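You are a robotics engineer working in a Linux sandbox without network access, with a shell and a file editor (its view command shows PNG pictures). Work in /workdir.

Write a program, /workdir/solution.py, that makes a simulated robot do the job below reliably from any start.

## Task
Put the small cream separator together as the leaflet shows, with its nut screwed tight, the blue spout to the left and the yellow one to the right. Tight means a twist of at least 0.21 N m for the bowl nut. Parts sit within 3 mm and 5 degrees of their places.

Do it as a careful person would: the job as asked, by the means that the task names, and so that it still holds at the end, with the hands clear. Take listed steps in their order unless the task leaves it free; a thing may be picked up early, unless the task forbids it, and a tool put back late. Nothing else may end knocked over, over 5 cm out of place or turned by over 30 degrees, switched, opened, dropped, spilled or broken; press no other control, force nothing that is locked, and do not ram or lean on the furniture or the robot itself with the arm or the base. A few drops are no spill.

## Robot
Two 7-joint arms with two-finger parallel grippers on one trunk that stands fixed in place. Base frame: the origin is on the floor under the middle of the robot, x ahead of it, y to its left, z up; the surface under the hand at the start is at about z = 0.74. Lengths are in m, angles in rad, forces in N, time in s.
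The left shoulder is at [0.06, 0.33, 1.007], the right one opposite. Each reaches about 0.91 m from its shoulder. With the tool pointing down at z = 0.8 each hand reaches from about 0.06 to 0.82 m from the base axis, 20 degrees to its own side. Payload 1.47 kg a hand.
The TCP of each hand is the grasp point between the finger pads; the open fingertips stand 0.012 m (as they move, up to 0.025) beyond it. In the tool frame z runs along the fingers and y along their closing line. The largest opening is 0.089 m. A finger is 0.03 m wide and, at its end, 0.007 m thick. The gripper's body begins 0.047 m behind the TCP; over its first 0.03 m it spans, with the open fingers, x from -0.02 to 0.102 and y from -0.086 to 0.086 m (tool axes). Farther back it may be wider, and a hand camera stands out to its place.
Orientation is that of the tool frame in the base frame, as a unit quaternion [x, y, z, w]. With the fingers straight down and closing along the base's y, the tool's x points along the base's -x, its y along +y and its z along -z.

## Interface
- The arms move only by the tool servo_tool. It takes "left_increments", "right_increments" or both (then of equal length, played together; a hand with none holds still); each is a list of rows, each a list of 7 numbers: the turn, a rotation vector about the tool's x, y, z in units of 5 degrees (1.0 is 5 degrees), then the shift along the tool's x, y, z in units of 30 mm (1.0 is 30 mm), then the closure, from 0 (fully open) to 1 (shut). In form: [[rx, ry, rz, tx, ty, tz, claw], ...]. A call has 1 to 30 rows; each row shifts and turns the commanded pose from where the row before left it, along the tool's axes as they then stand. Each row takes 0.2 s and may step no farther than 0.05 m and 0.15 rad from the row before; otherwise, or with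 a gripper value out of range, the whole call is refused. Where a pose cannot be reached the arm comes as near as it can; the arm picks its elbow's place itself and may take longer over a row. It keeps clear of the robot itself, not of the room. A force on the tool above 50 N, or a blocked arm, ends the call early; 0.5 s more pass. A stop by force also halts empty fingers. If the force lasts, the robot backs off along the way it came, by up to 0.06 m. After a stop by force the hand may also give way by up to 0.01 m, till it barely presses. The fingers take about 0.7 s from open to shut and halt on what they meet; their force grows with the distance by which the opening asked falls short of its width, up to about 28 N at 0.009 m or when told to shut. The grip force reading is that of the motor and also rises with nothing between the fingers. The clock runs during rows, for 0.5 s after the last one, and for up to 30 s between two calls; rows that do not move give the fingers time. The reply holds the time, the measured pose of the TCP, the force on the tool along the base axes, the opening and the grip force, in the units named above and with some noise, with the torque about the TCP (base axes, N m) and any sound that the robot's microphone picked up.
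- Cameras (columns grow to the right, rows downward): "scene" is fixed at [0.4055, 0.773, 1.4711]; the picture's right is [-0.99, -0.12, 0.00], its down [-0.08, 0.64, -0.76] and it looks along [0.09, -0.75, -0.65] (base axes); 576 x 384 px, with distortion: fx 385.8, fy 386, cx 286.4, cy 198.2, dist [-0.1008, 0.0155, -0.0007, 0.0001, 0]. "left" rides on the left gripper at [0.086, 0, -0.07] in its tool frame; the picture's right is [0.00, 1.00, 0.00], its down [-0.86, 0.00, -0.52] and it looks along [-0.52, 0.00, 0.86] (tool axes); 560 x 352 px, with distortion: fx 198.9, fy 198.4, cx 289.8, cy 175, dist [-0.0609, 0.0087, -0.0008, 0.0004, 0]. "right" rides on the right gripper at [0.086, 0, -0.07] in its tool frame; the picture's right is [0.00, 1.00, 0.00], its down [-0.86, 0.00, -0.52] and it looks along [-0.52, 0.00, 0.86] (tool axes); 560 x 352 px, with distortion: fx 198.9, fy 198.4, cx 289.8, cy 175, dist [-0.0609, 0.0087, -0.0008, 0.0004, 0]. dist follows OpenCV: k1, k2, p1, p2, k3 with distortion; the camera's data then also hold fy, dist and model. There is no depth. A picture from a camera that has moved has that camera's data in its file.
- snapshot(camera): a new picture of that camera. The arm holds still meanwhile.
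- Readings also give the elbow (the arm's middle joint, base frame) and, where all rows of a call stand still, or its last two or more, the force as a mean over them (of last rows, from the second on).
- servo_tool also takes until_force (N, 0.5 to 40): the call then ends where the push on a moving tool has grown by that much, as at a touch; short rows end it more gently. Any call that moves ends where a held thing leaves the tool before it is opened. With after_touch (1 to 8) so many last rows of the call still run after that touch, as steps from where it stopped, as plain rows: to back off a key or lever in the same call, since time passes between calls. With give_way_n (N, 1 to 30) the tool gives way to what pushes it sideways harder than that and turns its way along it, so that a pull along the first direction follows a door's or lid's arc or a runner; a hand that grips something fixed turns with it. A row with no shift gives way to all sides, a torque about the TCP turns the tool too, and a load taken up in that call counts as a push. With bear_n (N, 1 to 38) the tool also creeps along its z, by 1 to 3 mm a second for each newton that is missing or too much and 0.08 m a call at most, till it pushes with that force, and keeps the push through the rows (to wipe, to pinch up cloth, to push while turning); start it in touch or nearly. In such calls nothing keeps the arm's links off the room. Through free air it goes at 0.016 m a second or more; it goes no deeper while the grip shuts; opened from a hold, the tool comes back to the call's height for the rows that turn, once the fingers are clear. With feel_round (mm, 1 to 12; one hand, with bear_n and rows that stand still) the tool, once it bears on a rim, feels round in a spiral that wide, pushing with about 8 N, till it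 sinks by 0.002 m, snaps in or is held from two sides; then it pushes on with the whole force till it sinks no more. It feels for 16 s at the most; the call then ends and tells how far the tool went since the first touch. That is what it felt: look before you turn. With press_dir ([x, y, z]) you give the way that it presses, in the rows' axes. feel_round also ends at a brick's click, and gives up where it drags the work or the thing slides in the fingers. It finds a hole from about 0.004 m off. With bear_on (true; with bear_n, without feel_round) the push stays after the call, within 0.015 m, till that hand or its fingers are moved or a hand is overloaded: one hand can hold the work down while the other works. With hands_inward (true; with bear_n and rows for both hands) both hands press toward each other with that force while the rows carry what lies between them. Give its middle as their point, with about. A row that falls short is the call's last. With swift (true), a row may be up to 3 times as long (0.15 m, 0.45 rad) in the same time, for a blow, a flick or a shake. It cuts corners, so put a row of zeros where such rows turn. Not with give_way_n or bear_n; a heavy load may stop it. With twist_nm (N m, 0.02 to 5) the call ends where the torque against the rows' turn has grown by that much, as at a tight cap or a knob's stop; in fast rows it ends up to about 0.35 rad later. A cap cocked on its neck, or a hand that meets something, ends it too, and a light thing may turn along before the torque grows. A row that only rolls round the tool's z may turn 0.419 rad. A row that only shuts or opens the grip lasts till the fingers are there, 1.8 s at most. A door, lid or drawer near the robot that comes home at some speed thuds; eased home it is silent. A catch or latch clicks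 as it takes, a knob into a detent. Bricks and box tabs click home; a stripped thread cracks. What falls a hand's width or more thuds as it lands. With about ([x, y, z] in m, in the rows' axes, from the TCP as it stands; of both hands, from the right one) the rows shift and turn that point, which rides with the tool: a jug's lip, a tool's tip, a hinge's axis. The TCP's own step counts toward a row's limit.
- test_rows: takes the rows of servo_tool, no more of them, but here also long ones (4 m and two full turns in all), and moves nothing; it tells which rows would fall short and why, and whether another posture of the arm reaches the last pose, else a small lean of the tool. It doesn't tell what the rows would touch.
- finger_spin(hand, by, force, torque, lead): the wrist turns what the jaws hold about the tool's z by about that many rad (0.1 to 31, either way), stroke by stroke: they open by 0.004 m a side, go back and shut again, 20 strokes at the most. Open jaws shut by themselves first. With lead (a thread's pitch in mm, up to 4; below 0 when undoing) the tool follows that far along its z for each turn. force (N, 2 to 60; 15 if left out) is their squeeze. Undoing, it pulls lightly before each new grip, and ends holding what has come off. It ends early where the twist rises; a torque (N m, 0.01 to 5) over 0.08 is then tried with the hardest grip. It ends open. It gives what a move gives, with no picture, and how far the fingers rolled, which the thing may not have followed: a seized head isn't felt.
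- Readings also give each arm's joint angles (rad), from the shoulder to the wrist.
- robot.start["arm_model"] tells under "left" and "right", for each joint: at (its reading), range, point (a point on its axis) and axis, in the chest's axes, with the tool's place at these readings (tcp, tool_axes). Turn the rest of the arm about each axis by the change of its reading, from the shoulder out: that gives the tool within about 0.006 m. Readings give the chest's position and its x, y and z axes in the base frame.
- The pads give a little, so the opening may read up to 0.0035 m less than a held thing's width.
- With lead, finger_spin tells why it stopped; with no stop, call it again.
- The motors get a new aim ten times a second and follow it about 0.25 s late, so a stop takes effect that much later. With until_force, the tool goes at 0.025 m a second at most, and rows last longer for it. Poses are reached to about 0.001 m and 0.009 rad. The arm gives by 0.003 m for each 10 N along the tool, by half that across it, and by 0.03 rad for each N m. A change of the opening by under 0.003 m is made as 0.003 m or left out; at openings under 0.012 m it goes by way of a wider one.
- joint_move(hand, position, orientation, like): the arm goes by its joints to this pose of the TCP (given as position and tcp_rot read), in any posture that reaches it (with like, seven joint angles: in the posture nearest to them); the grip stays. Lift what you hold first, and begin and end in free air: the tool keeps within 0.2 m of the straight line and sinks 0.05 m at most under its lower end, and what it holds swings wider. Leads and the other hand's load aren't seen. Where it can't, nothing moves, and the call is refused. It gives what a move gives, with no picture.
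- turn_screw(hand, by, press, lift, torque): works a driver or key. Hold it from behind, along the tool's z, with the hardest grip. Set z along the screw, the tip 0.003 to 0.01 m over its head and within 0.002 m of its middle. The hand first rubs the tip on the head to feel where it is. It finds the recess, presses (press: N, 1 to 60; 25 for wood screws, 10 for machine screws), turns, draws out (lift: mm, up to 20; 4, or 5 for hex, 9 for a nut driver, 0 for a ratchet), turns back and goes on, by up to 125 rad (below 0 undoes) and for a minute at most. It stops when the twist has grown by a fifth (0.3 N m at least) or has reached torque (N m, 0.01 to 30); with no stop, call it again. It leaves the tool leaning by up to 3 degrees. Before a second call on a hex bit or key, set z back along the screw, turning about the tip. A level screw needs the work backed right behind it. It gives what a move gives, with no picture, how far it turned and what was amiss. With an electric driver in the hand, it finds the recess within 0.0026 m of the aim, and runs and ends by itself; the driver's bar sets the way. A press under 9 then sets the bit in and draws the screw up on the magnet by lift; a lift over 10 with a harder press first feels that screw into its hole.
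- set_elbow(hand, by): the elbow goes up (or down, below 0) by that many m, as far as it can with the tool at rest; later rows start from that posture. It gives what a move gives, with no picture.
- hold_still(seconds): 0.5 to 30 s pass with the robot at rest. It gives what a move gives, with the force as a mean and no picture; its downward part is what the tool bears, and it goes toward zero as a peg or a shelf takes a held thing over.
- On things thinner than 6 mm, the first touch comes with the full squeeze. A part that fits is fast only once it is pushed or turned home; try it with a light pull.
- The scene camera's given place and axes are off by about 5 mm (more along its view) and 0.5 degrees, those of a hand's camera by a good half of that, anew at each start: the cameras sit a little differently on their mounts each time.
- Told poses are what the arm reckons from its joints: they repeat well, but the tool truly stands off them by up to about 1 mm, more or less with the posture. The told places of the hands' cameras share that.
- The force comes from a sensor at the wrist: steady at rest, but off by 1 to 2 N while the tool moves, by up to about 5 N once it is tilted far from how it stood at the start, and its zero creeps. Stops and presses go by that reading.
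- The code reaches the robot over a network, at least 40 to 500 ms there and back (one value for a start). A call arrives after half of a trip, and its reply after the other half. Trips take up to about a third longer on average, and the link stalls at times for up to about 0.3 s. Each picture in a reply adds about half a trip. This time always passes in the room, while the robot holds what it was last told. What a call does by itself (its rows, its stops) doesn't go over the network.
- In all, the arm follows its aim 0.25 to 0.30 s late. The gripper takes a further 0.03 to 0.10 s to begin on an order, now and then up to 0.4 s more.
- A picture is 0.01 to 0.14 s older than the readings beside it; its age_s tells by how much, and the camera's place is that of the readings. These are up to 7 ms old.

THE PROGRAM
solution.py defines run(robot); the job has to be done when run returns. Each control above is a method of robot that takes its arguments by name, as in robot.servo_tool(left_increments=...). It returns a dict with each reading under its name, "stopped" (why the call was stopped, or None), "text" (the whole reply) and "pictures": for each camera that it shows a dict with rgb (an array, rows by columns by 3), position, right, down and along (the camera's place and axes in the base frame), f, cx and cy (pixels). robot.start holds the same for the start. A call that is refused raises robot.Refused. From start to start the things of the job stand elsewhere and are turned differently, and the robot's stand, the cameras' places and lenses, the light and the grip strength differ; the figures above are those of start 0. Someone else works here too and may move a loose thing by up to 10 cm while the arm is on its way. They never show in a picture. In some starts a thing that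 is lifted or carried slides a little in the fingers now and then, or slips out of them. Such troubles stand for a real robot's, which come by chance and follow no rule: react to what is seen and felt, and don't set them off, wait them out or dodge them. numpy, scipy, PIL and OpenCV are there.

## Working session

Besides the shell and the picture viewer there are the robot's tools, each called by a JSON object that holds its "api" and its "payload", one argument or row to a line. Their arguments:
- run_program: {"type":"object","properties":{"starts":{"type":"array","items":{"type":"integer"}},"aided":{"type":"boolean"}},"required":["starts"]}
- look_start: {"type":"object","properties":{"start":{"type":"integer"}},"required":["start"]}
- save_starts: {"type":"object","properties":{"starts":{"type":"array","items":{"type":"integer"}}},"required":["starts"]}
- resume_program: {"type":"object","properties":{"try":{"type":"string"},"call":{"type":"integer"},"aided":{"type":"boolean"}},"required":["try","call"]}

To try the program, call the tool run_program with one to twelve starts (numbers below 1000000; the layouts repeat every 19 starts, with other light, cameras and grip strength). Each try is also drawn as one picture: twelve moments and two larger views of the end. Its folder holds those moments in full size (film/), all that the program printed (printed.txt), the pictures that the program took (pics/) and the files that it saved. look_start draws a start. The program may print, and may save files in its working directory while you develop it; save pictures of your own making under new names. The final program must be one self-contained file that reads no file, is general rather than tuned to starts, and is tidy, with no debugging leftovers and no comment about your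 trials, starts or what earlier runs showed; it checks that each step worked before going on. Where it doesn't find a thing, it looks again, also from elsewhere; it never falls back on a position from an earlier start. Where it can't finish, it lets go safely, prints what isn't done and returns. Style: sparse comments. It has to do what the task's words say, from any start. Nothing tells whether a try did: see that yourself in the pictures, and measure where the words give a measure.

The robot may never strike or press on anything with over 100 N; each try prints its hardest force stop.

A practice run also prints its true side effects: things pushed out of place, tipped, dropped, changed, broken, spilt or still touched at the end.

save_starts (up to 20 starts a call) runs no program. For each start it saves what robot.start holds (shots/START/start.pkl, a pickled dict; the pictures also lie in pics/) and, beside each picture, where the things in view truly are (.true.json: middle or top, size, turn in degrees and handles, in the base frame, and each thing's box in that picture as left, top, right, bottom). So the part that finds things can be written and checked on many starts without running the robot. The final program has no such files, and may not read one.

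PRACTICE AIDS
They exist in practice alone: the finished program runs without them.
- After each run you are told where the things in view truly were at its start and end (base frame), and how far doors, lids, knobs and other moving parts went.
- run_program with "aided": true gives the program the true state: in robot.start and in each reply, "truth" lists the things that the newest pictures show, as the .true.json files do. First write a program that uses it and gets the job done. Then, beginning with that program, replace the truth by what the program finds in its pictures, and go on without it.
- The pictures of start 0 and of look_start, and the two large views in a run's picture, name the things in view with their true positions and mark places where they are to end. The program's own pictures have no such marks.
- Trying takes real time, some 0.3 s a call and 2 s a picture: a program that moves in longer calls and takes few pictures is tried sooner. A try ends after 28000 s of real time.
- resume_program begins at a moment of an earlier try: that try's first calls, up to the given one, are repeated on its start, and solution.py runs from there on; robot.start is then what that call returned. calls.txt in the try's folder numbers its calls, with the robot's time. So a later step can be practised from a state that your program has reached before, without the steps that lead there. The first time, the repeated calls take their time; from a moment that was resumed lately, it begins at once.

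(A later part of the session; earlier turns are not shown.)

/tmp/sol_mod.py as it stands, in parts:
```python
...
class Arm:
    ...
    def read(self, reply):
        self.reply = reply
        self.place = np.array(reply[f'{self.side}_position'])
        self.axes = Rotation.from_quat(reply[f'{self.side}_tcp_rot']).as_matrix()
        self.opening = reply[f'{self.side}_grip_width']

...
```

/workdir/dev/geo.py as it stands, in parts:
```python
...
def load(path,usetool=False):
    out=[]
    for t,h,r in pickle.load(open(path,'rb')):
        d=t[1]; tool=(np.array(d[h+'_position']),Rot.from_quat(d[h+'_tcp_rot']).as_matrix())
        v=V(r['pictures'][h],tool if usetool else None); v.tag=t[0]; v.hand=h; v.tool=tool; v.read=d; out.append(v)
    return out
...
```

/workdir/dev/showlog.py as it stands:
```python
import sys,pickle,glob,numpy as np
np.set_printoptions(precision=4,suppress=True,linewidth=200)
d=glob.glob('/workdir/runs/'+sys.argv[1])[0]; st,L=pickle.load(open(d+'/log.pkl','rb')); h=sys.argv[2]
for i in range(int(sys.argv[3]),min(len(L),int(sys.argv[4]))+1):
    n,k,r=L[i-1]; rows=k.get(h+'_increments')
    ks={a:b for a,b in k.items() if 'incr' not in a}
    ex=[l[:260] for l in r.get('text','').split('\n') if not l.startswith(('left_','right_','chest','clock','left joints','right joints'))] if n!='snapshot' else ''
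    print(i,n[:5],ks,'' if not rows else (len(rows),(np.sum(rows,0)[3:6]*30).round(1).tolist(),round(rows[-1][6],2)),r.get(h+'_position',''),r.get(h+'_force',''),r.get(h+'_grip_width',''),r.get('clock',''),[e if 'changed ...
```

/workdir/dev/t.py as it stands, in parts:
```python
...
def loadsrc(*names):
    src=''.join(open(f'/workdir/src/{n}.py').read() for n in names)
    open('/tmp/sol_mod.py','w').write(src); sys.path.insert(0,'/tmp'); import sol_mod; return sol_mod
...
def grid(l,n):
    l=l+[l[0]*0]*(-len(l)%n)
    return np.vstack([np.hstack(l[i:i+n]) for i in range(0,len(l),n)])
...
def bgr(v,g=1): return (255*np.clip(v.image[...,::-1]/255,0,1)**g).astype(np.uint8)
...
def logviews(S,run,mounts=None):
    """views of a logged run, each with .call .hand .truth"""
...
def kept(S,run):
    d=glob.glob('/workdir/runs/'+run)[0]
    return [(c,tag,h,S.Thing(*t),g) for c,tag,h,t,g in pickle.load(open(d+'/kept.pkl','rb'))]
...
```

```bash
cd /workdir; cat > dev/nt.py <<'E'
import sys,glob
d=glob.glob('/workdir/runs/'+sys.argv[1])[0]; a,b=int(sys.argv[2]),int(sys.argv[3]); o=''
for l in open(d+'/notes.txt'):
    l=l.rstrip(); w=l.split()
    if not w or not w[0].isdigit() or not a<=int(w[0])<=b or (' sight ' in l and len(sys.argv)<5): continue
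    if 'truth-est' in l: o+=' T'+l.split('truth-est')[1].replace('tilt ','t').replace(' yaw ',' y')
    else: o+='\n'+l.split(' F (')[0][:170]
print(o)
E
python dev/nt.py 017_start14 42 240; python dev/nt.py 017_start6 308 315; python dev/nt.py 017_start8 185 260;  python dev/nt.py 017_start9 42 110; python dev/nt.py 017_start10 290 345
```

```text
42 calibrated right [0.4799 0.0998 0.7400] [0.6 -0.1 -0.8 0.8 1.9 6.4] (0.438 0.585 0.564 0.505 0.446 0.401)
42 PLAN carrier left cost 0.069 tilt 0.000 yaw 20.0 aside 0.000 [0.5 0.1 0.8] clock 47.8
47 confirm carrier ([0.3647 0.4187 0.7400] [-1.6 -0.9 0.0] 0.000 0.421) T [1.3 0.3 0.0] t0 y-81.0
49 down [0.2 -0.1 -0.4]
50 closed 0.019 0.019 held [-0.3 -0.0 48.8] d [0.1 -0.1 -0.4]
55 inspect [0.1 -0.0 47.8] change [0.4 -0.0 -1.0] rot [0.0 -0.2 0.0] 0.254 T [1.2 0.1 -0.6] t1 y-112.0
57 seat carrier 0 offset [-0.3 -0.1 0.0] touched True gap [0.3 0.1 0.7] T [1.3 0.1 -0.7] t0 y-112.0
61 after carrier [0.3 0.3 0.1] lean 0.056 turn 0.000 0.227 T [1.1 -0.2 -0.1] t0 y-112.0
61 PLAN disc left cost 0.016 tilt 0.000 yaw -10.0 aside 0.000 [0.5 0.1 0.8] clock 135.3
65 confirm disc ([0.5356 0.2418 0.7675] [-0.9 -0.7 0.0] 0.000 0.664) T [1.4 0.2 0.1] t0 y-66.0
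67 down [-0.6 0.3 -1.1]
68 closed 0.054 0.055 held [0.2 0.2 17.7] d [-0.2 0.3 -0.0]
73 inspect [-0.1 -0.0 18.3] change [-0.3 -0.0 0.6] rot [0.4 -0.0 0.0] 0.584 T [0.9 -0.1 0.1] t1 y-66.0
76 seat disc 0 offset [-0.2 -0.1 0.0] touched False gap [0.4 -0.2 6.9] T [1.1 0.3 -0.3] t0 y-66.0
80 after disc [0.8 0.4 0.1] lean 0.054 turn 0.000 0.375 T [0.6 -0.3 -0.5] t0 y-68.0
80 PLAN disc left cost 0.020 tilt 0.000 yaw -10.0 aside 0.000 [0.5 0.1 0.8] clock 166.5
84 confirm disc ([0.5005 0.3194 0.7675] [-1.2 -0.7 0.0] 0.000 0.640) T [1.5 0.6 0.1] t0 y-66.0
86 down [0.1 0.6 -0.4]
87 closed 0.054 0.055 held [-0.1 0.5 18.4] d [0.1 0.6 -0.2]
92 inspect [-0.2 -0.0 18.1] change [-0.1 -0.0 -0.3] rot [0.7 -0.0 0.0] 0.584 T [0.8 -0.5 -0.6] t1 y-66.0
96 seat disc 0 offset [-0.2 0.1 0.0] touched False gap [0.1 -0.5 3.1] T [1.5 0.5 -0.5] t0 y-66.0
100 after disc [0.8 0.0 -0.3] lean 0.074 turn -0.000 0.394 T [0.6 0.1 -0.1] t0 y-67.0
100 PLAN disc left cost 0.023 tilt 0.000 yaw -10.0 aside 0.000 [0.5 0.1 0.8] clock 199.1
104 confirm disc ([0.5781 0.3540 0.7675] [-1.1 -1.0 0.0] 0.000 0.663) T [0.9 1.0 0.1] t0 y-66.0
106 down [0.3 0.6 -0.2]
107 closed 0.054 0.055 held [-0.1 0.6 18.6] d [0.2 0.6 -0.2]
112 inspect [-1.6 0.1 15.4] change [-1.5 0.1 -3.2] rot [3.8 -0.3 -0.0] 0.358 T [2.9 -1.4 0.6] t10 y-66.0
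115 seat disc 0 offset [-0.5 -0.0 0.0] touched True gap [0.5 -0.5 20.2] T [3.3 -0.4 1.4] t6 y-66.0
118 inspect [0.1 -0.3 14.1] change [1.7 -0.3 -1.3] rot [6.3 -0.6 0.0] 0.626 T [1.9 -0.1 -0.5] t7 y-66.0
121 seat disc 1 offset [-0.6 -0.1 0.0] touched True gap [-0.1 0.6 8.5] T [2.1 -0.5 1.1] t5 y-66.0
124 inspect [0.2 -0.4 13.1] change [0.1 -0.1 -1.1] rot [4.3 0.3 0.0] 0.595 T [1.8 0.3 -0.6] t5 y-66.0
127 seat disc 2 offset [-0.6 0.0 0.0] touched True gap [0.4 0.0 13.8] T [1.6 0.1 -0.3] t0 y-66.0
130 inspect [0.2 -0.4 13.1] change [0.0 -0.0 -0.0] rot [0.1 0.0 0.0] 0.591 T [1.5 -0.9 -0.5] t0 y-66.0
133 seat disc 3 offset [-0.6 0.4 0.0] touched True gap [0.2 0.2 13.1] T [1.8 -0.4 0.6] t0 y-66.0
134 TROUBLE the disc does not go home (None None)
180 STOCK 10 of 11 ()
180 PLAN disc left cost 0.051 tilt 0.000 yaw 10.0 aside 0.000 [0.5 0.1 0.8] clock 362.1
185 confirm disc ([0.4658 0.3968 0.7675] [-0.4 -1.0 0.0] 0.000 0.590) T [1.2 0.2 0.1] t0 y-66.0
187 down [-0.4 -0.2 -0.3]
188 closed 0.054 0.055 held [0.4 -0.1 18.5] d [-0.3 -0.2 -0.2]
193 inspect [-0.1 0.0 18.4] change [-0.6 0.0 -0.1] rot [0.1 -0.1 0.0] 0.599 T [1.1 -0.7 0.2] t0 y-86.0
196 seat disc 0 offset [-0.4 0.2 0.0] touched False gap [-0.0 -0.4 4.7] T [1.7 0.3 -0.1] t0 y-86.0
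200 after disc [0.5 -0.0 5.2] lean 2.7 turn -0.018 0.370 T [0.5 0.1 -1.6] t0 y-86.0
200 PLAN disc left cost 0.051 tilt 0.000 yaw 10.0 aside 0.000 [0.5 0.1 0.8] clock 432.7
204 confirm disc ([0.5434 0.4313 0.7675] [-0.3 -1.1 0.0] 0.000 0.598) T [0.6 0.7 0.1] t0 y-66.0
206 down [0.2 0.0 -0.6]
207 closed 0.054 0.055 held [-0.2 0.1 18.2] d [0.3 0.0 -0.4]
212 inspect [-4.4 0.1 17.1] change [-4.2 0.1 -1.1] rot [-2.4 6.8 -0.1] 0.353 T [2.5 -0.0 4.5] t4 y-89.0
216 seat disc 0 offset [-0.1 -0.1 0.0] touched True gap [0.2 0.2 11.9] T [4.2 -0.0 4.8] t8 y-89.0
219 inspect [-3.7 0.1 12.2] change [0.7 -0.0 -4.9] rot [-1.5 -7.9 0.1] 0.598 T [1.5 -0.6 -0.1] t8 y-89.0
224 seat disc 1 offset [-0.1 0.2 0.0] touched True gap [0.0 -0.5 11.7] T [1.5 0.4 -0.1] t0 y-89.0
227 inspect [-3.5 0.1 12.1] change [0.2 -0.0 -0.1] rot [0.0 0.1 -0.0] 0.556 T [0.9 -0.1 -0.5] t0 y-89.0
230 seat disc 2 offset [-0.5 -0.2 0.0] touched True gap [0.2 -0.9 9.5] T [1.7 0.2 0.1] t0 y-89.0
233 inspect [-3.5 0.1 12.1] change [0.1 -0.0 -0.0] rot [0.0 0.0 -0.0] 0.561 T [1.3 -0.3 -0.6] t0 y-89.0
237 seat disc 3 offset [-0.4 -0.3 0.0] touched True gap [0.1 -0.7 9.7] T [1.6 0.0 -0.1] t0 y-89.0
238 TROUBLE the disc does not go home (None None)

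308 after chamber [1.1 -1.0 0.0] lean 2.5 turn 0.008 0.655 T [0.9 0.1 0.0] t0 y102.0
308 PLAN float left cost 3.2 tilt 10.0 yaw -50.0 aside 0.000 [0.4700 -0.0201 0.7400] clock 786.2
312 confirm float ([0.7250 0.0311 0.7400] [-0.7 -0.2 0.0] 0.000 0.481) T [-0.0 -0.1 0.1] t0 y11.0
314 TROUBLE the fingers met something over the float (stopped in row 3 (left hand): the force on the tool changed by as much as was asked; the commanded pose now lies on 

187 after necked disc [0.7 -0.8 0.7] lean 0.112 turn -0.000 0.491 T [-0.6 0.2 -1.2] t0 y-90.0
187 PLAN hood left cost 0.055 tilt 0.000 yaw 10.0 aside 0.000 [0.5 0.0 0.8] clock 349.1
191 confirm hood None
191 TROUBLE the hood has been moved (None None)
206 STOCK 7 of 7 ()
206 PLAN hood left cost 0.056 tilt 0.000 yaw 10.0 aside 0.000 [0.5 0.0 0.8] clock 368.1
211 confirm hood None
211 TROUBLE the hood has been moved (None None)
226 STOCK 7 of 7 ()
226 PLAN hood left cost 0.055 tilt 0.000 yaw 10.0 aside 0.000 [0.5 0.0 0.8] clock 412.3
231 confirm hood None
231 TROUBLE the hood has been moved (None None)
246 STOCK 7 of 7 ()
246 PLAN hood left cost 0.055 tilt 0.000 yaw 10.0 aside 0.000 [0.5 0.0 0.8] clock 455.1
251 confirm hood ([0.3860 0.3632 0.7400] [-0.0 -0.9 0.0] 0.000 0.335) T [0.0 0.8 0.0] t0 y-138.0
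253 down [-0.1 0.4 0.1]
254 closed 0.037 0.036 held [-0.2 0.3 74.6] d [-0.2 0.4 -0.0]
259 inspect [0.0 -0.1 73.9] change [0.2 -0.1 -0.7] rot [0.0 -0.2 0.0] 0.502 T [0.3 0.4 -0.5] t0 y-158.0

42 calibrated right [0.5799 -0.0000 0.7400] [-1.9 -1.2 1.0 -2.8 4.7 2.0] (0.483 0.514 0.456 0.412 0.436 0.422)
42 PLAN carrier left cost 0.030 tilt 0.000 yaw -20.0 aside 0.000 [0.6 0.0 0.8] clock 52.3
47 confirm carrier None
47 TROUBLE the carrier has been moved (None None)
62 STOCK 14 of 14 ()
62 PLAN carrier left cost 0.031 tilt 0.000 yaw -20.0 aside 0.000 [0.6 0.0 0.8] clock 130.3
67 confirm carrier None
67 TROUBLE the carrier has been moved (None None)
82 STOCK 14 of 14 ()
82 PLAN carrier left cost 0.031 tilt 0.000 yaw -20.0 aside 0.000 [0.6 0.0 0.8] clock 186.7
87 confirm carrier ([0.4037 0.1840 0.7400] [-0.5 0.9 0.0] 0.000 0.321) T [0.3 -1.0 0.0] t0 y-18.0
89 down [-0.0 -0.0 -0.7]
90 closed 0.000 0.019 held [0.2 0.2 48.5] d [-0.0 0.1 -0.7]
91 TROUBLE the fingers missed the carrier (None None)
106 STOCK 14 of 14 ()
106 PLAN carrier left cost 0.285 tilt 5.0 yaw -10.0 aside 0.000 [0.6 0.0 0.8] clock 249.8

290 after blue spout [-1.0 0.2 0.1] lean 0.446 turn -0.274 0.670 T [-0.7 0.4 -0.3] t0 y90.0
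290 PLAN yellow spout right cost 0.352 tilt 0.000 yaw 0.813 aside 0.000 [0.5 0.0 0.9] clock 716.2
294 confirm yellow spout ([0.4931 -0.0816 0.7400] [-0.4 -0.1 0.0] 179.4 0.665) T [-0.1 -0.7 0.0] t0 y180.0
296 down [-0.1 0.4 -0.7]
297 closed 0.016 0.016 held [68.1 -0.1 30.1] d [0.1 -0.0 -0.9]
299 STOPPED stopped in row 4 (right hand): the held thing left the tool; the commanded pose is now the measured one
299 TROUBLE the part slipped out of the fingers (None stopped in row 4 (right hand): the held thing left the tool; the commanded pose is now the measured one)
316 STOCK 4 of 4 ((cream spout (0.578 -0.088 0.754) 180))
316 PLAN yellow spout right cost 2.0 tilt 0.000 yaw 30.0 aside -0.046 [0.5 0.0 0.9] clock 750.7
321 confirm yellow spout ([0.5584 -0.0830 0.7400] [5.9 -1.2 0.0] -11.0 0.325) T [-5.9 -0.0 0.0] t180 y-10.0
321 TROUBLE the yellow spout has been moved (None None)
336 STOCK 4 of 4 ((cream spout (0.578 -0.088 0.754) 180))
336 PLAN yellow spout right cost 2.0 tilt 0.000 yaw 30.0 aside -0.046 [0.5 0.0 0.9] clock 789.8
341 confirm yellow spout ([0.5578 -0.0828 0.7400] [7.1 -0.7 0.0] -10.8 0.318) T [-5.3 -0.3 0.0] t180 y-10.0
341 TROUBLE the yellow spout has been moved (None None)
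```

```bash
cd /workdir && cat > dev/slips.py <<'E'
import sys,glob,pickle,numpy as np
np.set_printoptions(precision=3,suppress=True)
sys.path.insert(0,'/workdir/dev')
for pat in sys.argv[1:]:
  for d in sorted(glob.glob('/workdir/runs/'+pat)):
    N=open(d+'/notes.txt').read().split('\n')
    ev=[int(l.split()[0]) for l in N if 'TROUBLE the part slipped' in l]
    if not ev: continue
    st,L=pickle.load(open(d+'/log.pkl','rb')); K=pickle.load(open(d+'/kept.pkl','rb'))
    for c in ev:
        k=[k for k in K if k[0]<=c and k[1]=='held'][-1]; h=k[2]; r0=L[k[0]-1][2]; r=L[c-1][2]
        p0,p=np.array(r0[h+'_position']),np.array(r[h+'_position'])
        nxt=[l for l in N if 'STOCK' in l and int(l.split()[0])>c][:1]
        print(d[-11:],c,k[3][0],'aside',k[4]['aside'],'pick#',K.index(k),'dt %.1f'%(r['clock']-r0['clock']),'from',p0,'moved',p-p0,'thud' if 'thud' in r['text'] else '',nxt)
E
python dev/slips.py '016*' '017*'; python dev/showlog.py 017_start6 left 309 315 | cut -c1-200; python - <<'E'
import pickle
st,L=pickle.load(open('/workdir/runs/017_start6/log.pkl','rb'))
print(L[313][2]['left_ft_torque'],L[313][2]['left_elbow'],L[313][2]['left_tcp_rot'],L[313][2]['stopped'])
E
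python - <<'E'
import sys; sys.path.insert(0,'/workdir/dev')
from t import *
S=loadsrc('a','b')
V=logviews(S,'017_start6'); v=[v for v in V if v.call==312][0]
V2=logviews(S,'017_start10'); w=[v for v in V2 if v.call in(301,321)]
import glob
f=sorted(glob.glob('/workdir/runs/017_start6/film/*'));print(f)
cv2.imwrite('/workdir/v/a.png',grid([bgr(v,.8),cv2.resize(cv2.imread(f[-3]),(560,352))]+[bgr(x,.8) for x in w],2))
E
```

```text
/016_start0 75 carrier aside 0.0 pick# 0 dt 3.9 from [ 0.363 -0.09   0.789] moved [0.    0.    0.052]  []
/016_start0 434 tank aside -0.0625 pick# 14 dt 8.0 from [ 0.651 -0.37   0.812] moved [-0.054  0.157  0.217] thud []
017_start10 50 carrier aside 0.0 pick# 0 dt 3.9 from [0.396 0.065 0.788] moved [ 0.001 -0.001  0.186] thud ['67 STOCK 14 of 14 ()']
017_start10 299 yellow spout aside 0.0 pick# 11 dt 4.1 from [ 0.425 -0.081  0.77 ] moved [-0.     0.     0.188] thud ['316 STOCK 4 of 4 ((cream spout (0.578 -0.088 0.754) 180))']
017_start13 210 nut aside 0.0 pick# 8 dt 3.6 from [0.511 0.246 0.768] moved [-0.001  0.     0.138]  ['228 STOCK 6 of 6 ()']
017_start13 313 chamber aside 0.0 pick# 12 dt 2.2 from [ 0.532 -0.231  0.785] moved [-0.001 -0.001  0.07 ]  ['331 STOCK 3 of 3 ()']
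017_start15 298 chamber aside 0.0 pick# 11 dt 4.9 from [ 0.531 -0.425  0.787] moved [0.022 0.087 0.187] thud ['315 STOCK 3 of 3 ()']
017_start15 362 tank aside -0.0625 pick# 14 dt 2.4 from [ 0.656 -0.552  0.813] moved [ 0.    -0.001  0.075]  ['380 STOCK 1 of 1 ()']
/017_start5 276 blue spout aside 0.0463 pick# 9 dt 4.5 from [ 0.703 -0.137  0.785] moved [-0.007  0.008  0.186] thud ['293 STOCK 5 of 5 ()']
309 servo {} (1, [0.3, -0.0, -5.1], 0.67) [0.6295, 0.1, 0.9958] [-0.1, 0.4, 0.2] 0.0288 788.0 []
310 servo {} (10, [84.9, -18.3, 165.0], 0.67) [0.7234, 0.0345, 0.8399] [-0.3, 0.0, 0.5] 0.0288 790.7 []
311 hold_ {'seconds': 0.5}  [0.7234, 0.0346, 0.8401] [-0.1, 0.3, 0.5] 0.0285 791.9 []
312 snaps {'camera': 'left'}      []
313 servo {} (1, [-0.1, 0.8, 0.0], 0.67) [0.7228, 0.034, 0.84] [-0.2, 0.5, 0.2] 0.0285 793.1 []
314 servo {'until_force': 3.5} (19, [-10.0, 0.1, 56.7], 0.67) [0.7228, 0.034, 0.8387] [0.1, 0.2, 0.2] 0.0285 794.4 ['TOUCH']
315 servo {} (5, [14.5, 6.7, -157.1], 0.98) [0.7098, 0.0396, 0.9966] [-0.1, 0.1, 0.3] 0.0013 796.9 []
[-0.03, 0.02, 0.0] [0.3111, 0.2349, 1.136] [0.904, -0.42, 0.077, 0.038] stopped in row 3 (left hand): the force on the tool changed by as much as was asked; the commanded pose now lies on the row's line, as far along as the tool gotTraceback (most recent call last):
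  File "<stdin>", line 3, in <module>
  File "/workdir/dev/t.py", line 7, in loadsrc
    open('/tmp/sol_mod.py','w').write(src); sys.path.insert(0,'/tmp'); import sol_mod; return sol_mod
                                                                       ^^^^^^^^^^^^^^
  File "/tmp/sol_mod.py", line 6, in <module>
    from scipy.optimize import least_squares
    from ._optimize import *
    from scipy.linalg import cholesky, issymmetric, LinAlgError
    from ._cythonized_array_utils import *
  File "scipy/linalg/_cythonized_array_utils.pyx", line 11, in init scipy.linalg._cythonized_array_utils
    from scipy._lib._array_api import (Array, array_namespace, is_lazy_array,
                                       is_numpy, is_marray, xp_result_device,
                                       xp_size, xp_result_type)
    from scipy._lib.array_api_compat import (
    ...<11 lines>...
    )
    from numpy import *  # noqa: F403  # pyright: ignore[reportWildcardImportFromLibrary]
    ^^^^^^^^^^^^^^^^^^^
  File "<frozen importlib._bootstrap>", line 1418, in _handle_fromlist
  File "<frozen importlib._bootstrap>", line 1420, in _handle_fromlist
    import numpy.testing as testing
    from ._private import extbuild
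    import pathlib
    from ._local import *
    import ntpath
  File "<frozen importlib._bootstrap>", line 1360, in _find_and_load
  File "<frozen importlib._bootstrap>", line 1331, in _find_and_load_unlocked
  File "<frozen importlib._bootstrap>", line 935, in _load_unlocked
  File "<frozen importlib._bootstrap>", line 1176, in exec_module
  File "<frozen ntpath>", line 172, in <module>
  File "/workdir/dev/nt.py", line 2, in <module>
    d=glob.glob('/workdir/runs/'+sys.argv[1])[0]; a,b=int(sys.argv[2]),int(sys.argv[3]); o=''
                                 ~~~~~~~~^^^
IndexError: list index out of range
```

View /workdir/v/a.png

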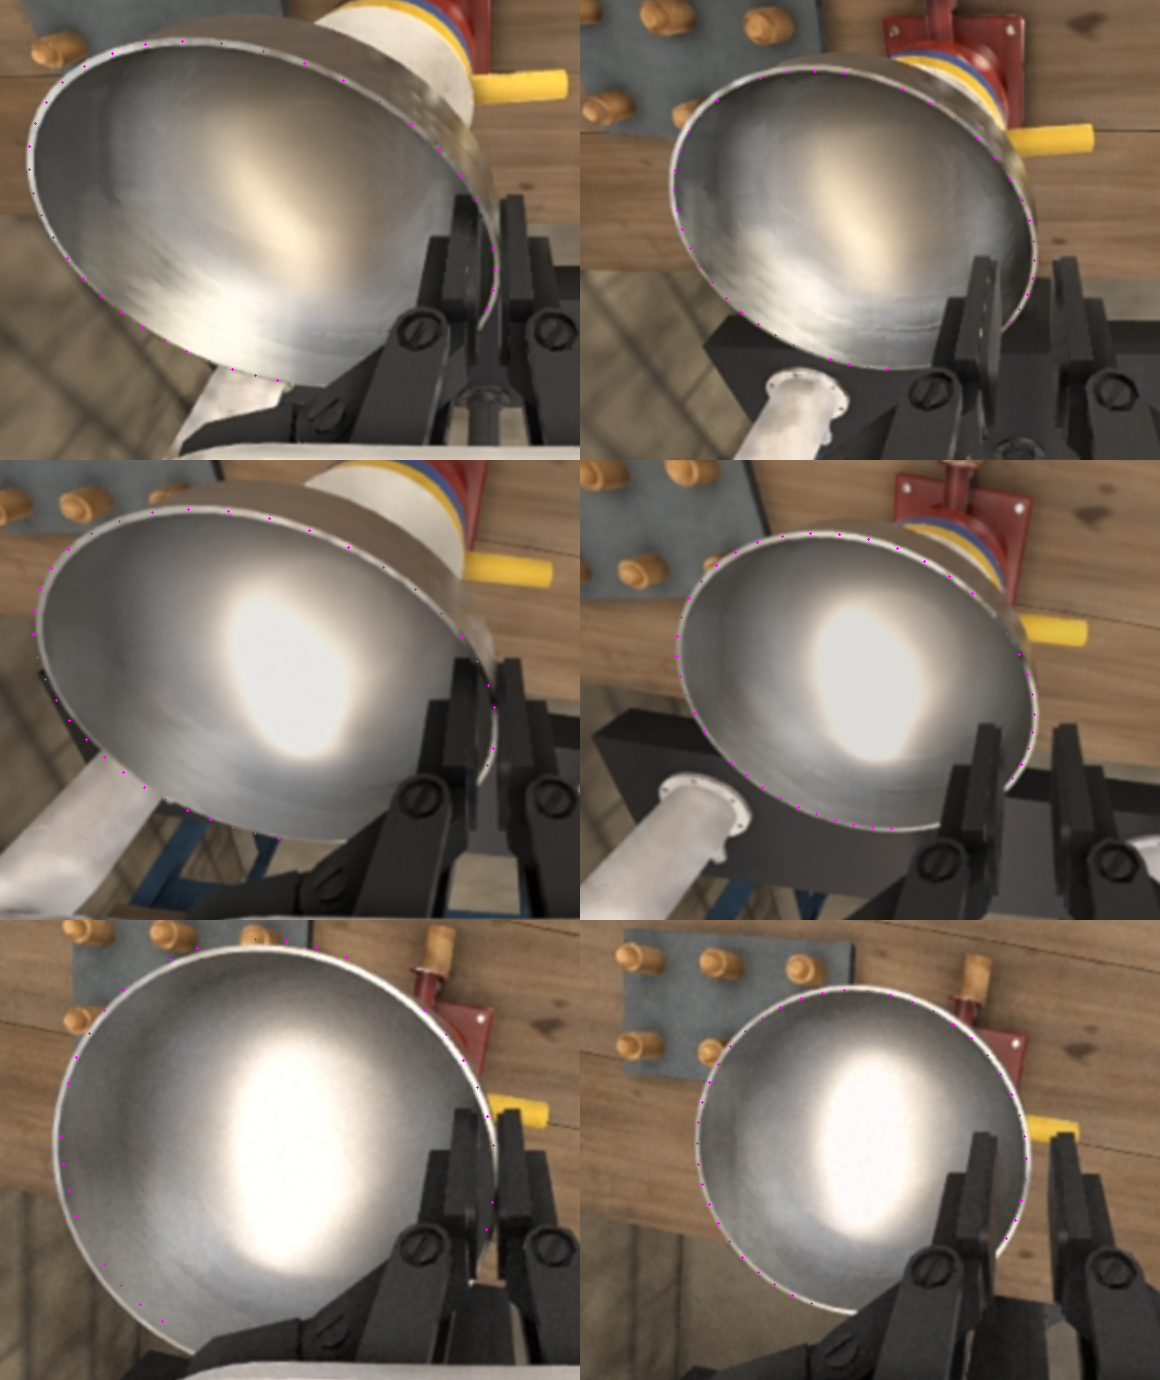

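```bash
cd /workdir && (test -f dev/nt.py && mv dev/nt.py dev/notes.py; ls dev src; cat build.sh; wc -l src/*; cat src/a.py)
```

```text
dev:
after.py
bundle.py
drift.py
e1.py
e2.py
e3.py
e4.py
e5.py
e6.py
e7.py
e8.py
ed.py
geo.py
inhand.py
lib.py
lib2.py
m1.py
m2.py
m3.py
m4.py
mount_left.npy
mount_right.npy
notes.py
plantest.py
sep.json
showlog.py
slips.py
stocktest.py
t.py
xy_left.pkl
xy_right.pkl

src:
a.py
b.py
c.py
d.py
e.py
z.py
#!/bin/bash
cd /workdir
if [ "$1" = final ]; then cat src/[a-e].py | grep -v '# DEV$' > solution.py; else cat src/[a-e].py src/z.py > solution.py; fi
python -m py_compile solution.py && wc -l solution.py
  164 src/a.py
  258 src/b.py
  140 src/c.py
  152 src/d.py
  378 src/e.py
   43 src/z.py
 1135 total
"""Assemble the small cream separator: find, pick, seat and check each part in the leaflet's order."""
from dataclasses import dataclass, replace

import cv2
import numpy as np
from scipy.optimize import least_squares
from scipy.spatial.transform import Rotation

MM = 0.001
TABLE = 0.74
UP = np.array([0.0, 0.0, 1.0])
PEG_SEAT = 0.0275
FULL_OPENING = 0.0889
CAMERA_PLACE = np.array([0.0862, 0.0, -0.0698])
CAMERA_AXES = Rotation.from_matrix(np.array([[0, 1, 0], [-0.8557, 0, -0.5174], [-0.5174, 0, 0.8557]]).T).as_matrix()
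WOOD = np.array([135.0, 108.0, 82.0])


def turn(vector):
    return Rotation.from_rotvec(vector).as_matrix()


def wrap(angle):
    return (angle + np.pi) % (2 * np.pi) - np.pi


def heading(angle):
    return np.stack([np.cos(angle), np.sin(angle), 0 * angle], -1)


def norm(vectors):
    return np.linalg.norm(vectors, axis=-1)


class Shape:
    """A body of revolution, given in mm as (radius, height over its foot).

    rings: the circles it is spotted by; edges: further circles for fitting; face: circles that show its colour.
    bright_rim: its circles bound a thin bright band, the inner one being given by a negative radius.
    """

    def __init__(self, colour, outline, rings, face, edges=(), bright_rim=False):
        self.bright_rim = bright_rim
        self.colour, self.spread = np.array(COLOURS[colour])
        self.outline, self.rings, self.face = np.array(outline) * MM, np.array(rings) * MM, np.array(face) * MM
        self.edges = np.array([*rings, *edges]) * MM
        self.radius, self.height = self.outline.max(0)


# Mean and spread of log(R/G), log(B/G) and log brightness, all taken against the table's wood.
COLOURS = {
    'wood': [(0, 0, 0), (0.05, 0.07, 0.35)],
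    'red': [(0.65, 0.12, -0.6), (0.25, 0.15, 0.6)],
    'grey': [(-0.14, 0.15, -0.66), (0.08, 0.09, 0.3)],
    'steel': [(-0.16, 0.18, 0.4), (0.08, 0.09, 0.55)],
    'copper': [(0.3, -0.3, -0.1), (0.14, 0.17, 0.6)],
    'brass': [(0.03, -0.45, 0.1), (0.12, 0.25, 0.7)],
    'blue': [(-0.65, 0.68, -0.4), (0.32, 0.24, 0.7)],
    'yellow': [(0.06, -1.0, -0.1), (0.13, 0.5, 0.7)],
    'white': [(-0.15, 0.15, 0.7), (0.07, 0.08, 0.3)],
    'green': [(-0.64, -0.27, 0.0), (0.2, 0.16, 0.5)],
}
SPOUT = dict(outline=[(26.5, 23), (43, 0), (45, 0), (45, 6), (49, 6), (49, 28), (45.7, 28), (45, 7), (26.5, 24.8)],
             rings=[(49.1, 28.2), (45.7, 28.2), (26.5, 24.8)], face=[(31, 21), (38, 15), (47, 28)], edges=[(48.9, 6)])
SHAPES = {
    'separator': Shape('red', [(0, 166), (5, 166), (5, 92), (34, 92), (34, 97.5), (37.3, 97.5), (37.3, 85), (45.8, 85),
                               (45.8, 122), (50, 122), (50, 80), (30, 60), (30, 0)],
                       rings=[(50, 122.1), (45.75, 122), (37.3, 97.4)], face=[(47.5, 122), (45.5, 116)], edges=[(5, 166.5)]),
    'carrier': Shape('grey', [(6, 0), (27.7, 0), (27.7, 2), (15.2, 15.5), (9.6, 15.5), (9.6, 43), (8.6, 46), (6, 46)],
                     rings=[(27.7, 0.7)], face=[(12, 16), (18, 13), (23, 7)], edges=[(15.15, 15.5), (8.6, 46), (6.1, 46)]),
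    'disc': Shape('steel', [(27.6, 0), (27.6, 2.5), (15, 16.8), (10.3, 16.8), (10.3, 14), (13, 14)],
                  rings=[(27.6, 2.5), (15, 16.8), (10.3, 16.8)], face=[(13, 16.8), (18, 13), (23, 7)]),
    'necked disc': Shape('copper', [(27.5, 0), (27.5, 2.3), (15, 16.8), (13.6, 16.8), (13.6, 31), (10.3, 31), (10.3, 14)],
                         rings=[(27.5, 2.3), (13.6, 31), (10.25, 31)], face=[(12, 31), (18, 13), (23, 7)]),
    'hood': Shape('steel', [(33, 0), (33, 33), (19, 50), (19, 62), (6.3, 62), (6.3, 48), (16, 48), (31, 30)],
                  rings=[(19.1, 62), (6.3, 62), (33, 32.9)], face=[(10, 62), (15, 62), (26, 40)],
                  edges=[(33, 0), (18.9, 50.2)]),
    'nut': Shape('brass', [(6, 0), (14.7, 0), (14.7, 13), (6, 13)],
                 rings=[(14.8, 13), (5.9, 13.1)], face=[(9, 13), (12, 13)], edges=[(14.6, 0.1)]),
    'blue spout': Shape('blue', **SPOUT),
    'yellow spout': Shape('yellow', **SPOUT),
    'chamber': Shape('white', [(45, 0), (45, 6), (49, 6), (49, 8.7), (25.5, 18), (25.5, 44), (24.7, 46), (22.8, 46),
                               (22.8, 18), (0, 18)], rings=[(49.25, 8.7), (24.7, 46.4)], face=[(32, 15), (38, 13), (44, 10)]),
    'float': Shape('green', [(0, 0), (20.6, 0), (20.6, 7.6), (6, 7.6), (6, 25.7), (0, 25.7)],
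                   rings=[(20.6, 7.6)], face=[(3, 26), (11, 8), (17, 8)], edges=[(20.6, 0.9), (6, 25.7)]),
    'tank': Shape('steel', [(0, 0), (29, 0), (29, 10), (52, 12), (66, 40), (66, 64), (64, 64), (64, 40), (50, 15), (0, 13)],
                  rings=[(66, 64)], face=[(20, 14), (35, 14), (50, 20)], edges=[(-64.3, 64)], bright_rim=True),
}


@dataclass(eq=False)
class Thing:
    """A part with the place of its foot's middle, and its axes: z up, x along a spout's tube."""
    name: str
    foot: np.ndarray
    axes: np.ndarray

    @property
    def shape(self):
        return SHAPES[self.name]

    @property
    def bearing(self):
        return np.arctan2(self.axes[1, 0], self.axes[0, 0])

    @property
    def height(self):
        return self.foot[2] - TABLE

    @property
    def lean(self):
        return np.arccos(np.clip(self.axes[2, 2], -1, 1))

    def points(self, local):
        return self.foot + local @ self.axes.T

    def moved(self, change):
        return replace(self, foot=self.foot + change[:3], axes=turn(change[3:]) @ self.axes)

    def seen_from(self, place, axes):
        return replace(self, foot=(self.foot - place) @ axes, axes=axes.T @ self.axes)

    def carried_by(self, place, axes):
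        return replace(self, foot=place + axes @ self.foot, axes=axes @ self.axes)

    def hides(self, points, eye):
        """Which lines from the points to the eye cut one of the cones that make up the body."""
        start = (points - self.foot) @ self.axes
        ray = (eye - points) @ self.axes
        length = norm(ray)
        ray = ray / length[:, None]
        (r0, z0), (r1, z1) = self.shape.outline.T[:, :, None], np.roll(self.shape.outline, -1, 0).T[:, :, None]
        rise = np.where(abs(z1 - z0) < 1e-5, 1e-5, z1 - z0)
        slope = (r1 - r0) / rise
        u, v = r0 + slope * (start[:, 2] - z0), slope * ray[:, 2]
        a = (ray[:, :2] ** 2).sum(1) - v * v
        b = (start[:, :2] * ray[:, :2]).sum(1) - u * v
        square = b * b - a * ((start[:, :2] ** 2).sum(1) - u * u)
        t = (np.array([-1, 1])[:, None, None] * np.sqrt(np.maximum(square, 0)) - b) / (a + 1e-15)
        along = (start[:, 2] + t * ray[:, 2] - z0) / rise
        return ((square > 0) & (along >= 0) & (along <= 1) & (t > 3 * MM) & (t < length)).any((0, 1))


def upright(name, x, y, height=0.0, bearing=0.0):
    return Thing(name, np.array([x, y, TABLE + height]), turn(bearing * UP))


def fingertip(opening):
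    """How far the fingertips stand beyond the TCP."""
    return np.interp(opening, [0, 0.018, 0.036, 0.058, 0.075, 0.089], [0.0247, 0.0253, 0.0246, 0.0216, 0.0172, 0.0123])


def hand_boxes(opening):
    """The fingers, their links and the body as (low, high) corners in the tool frame."""
    y, z = opening / 2, fingertip(opening)
    side = np.array([[[-0.0155, y, z - 0.018], [0.0155, y + 0.007, z]],
                     [[-0.0155, y, z - 0.041], [0.0155, y + 0.012, z - 0.018]],
                     [[-0.0155, y, z - 0.054], [0.0155, y + 0.019, z - 0.041]],
                     [[-0.018, 0.8 * y, -0.06], [0.018, y + 0.028, z - 0.054]],
                     [[-0.018, 0.5 * y, -0.08], [0.018, y + 0.042, z - 0.063]]])
    body = np.array([[[-0.038, -0.06, -0.16], [0.038, 0.06, -0.050]]])
    return np.concatenate([side, np.sort(side * [1, -1, 1], axis=1), body])
```

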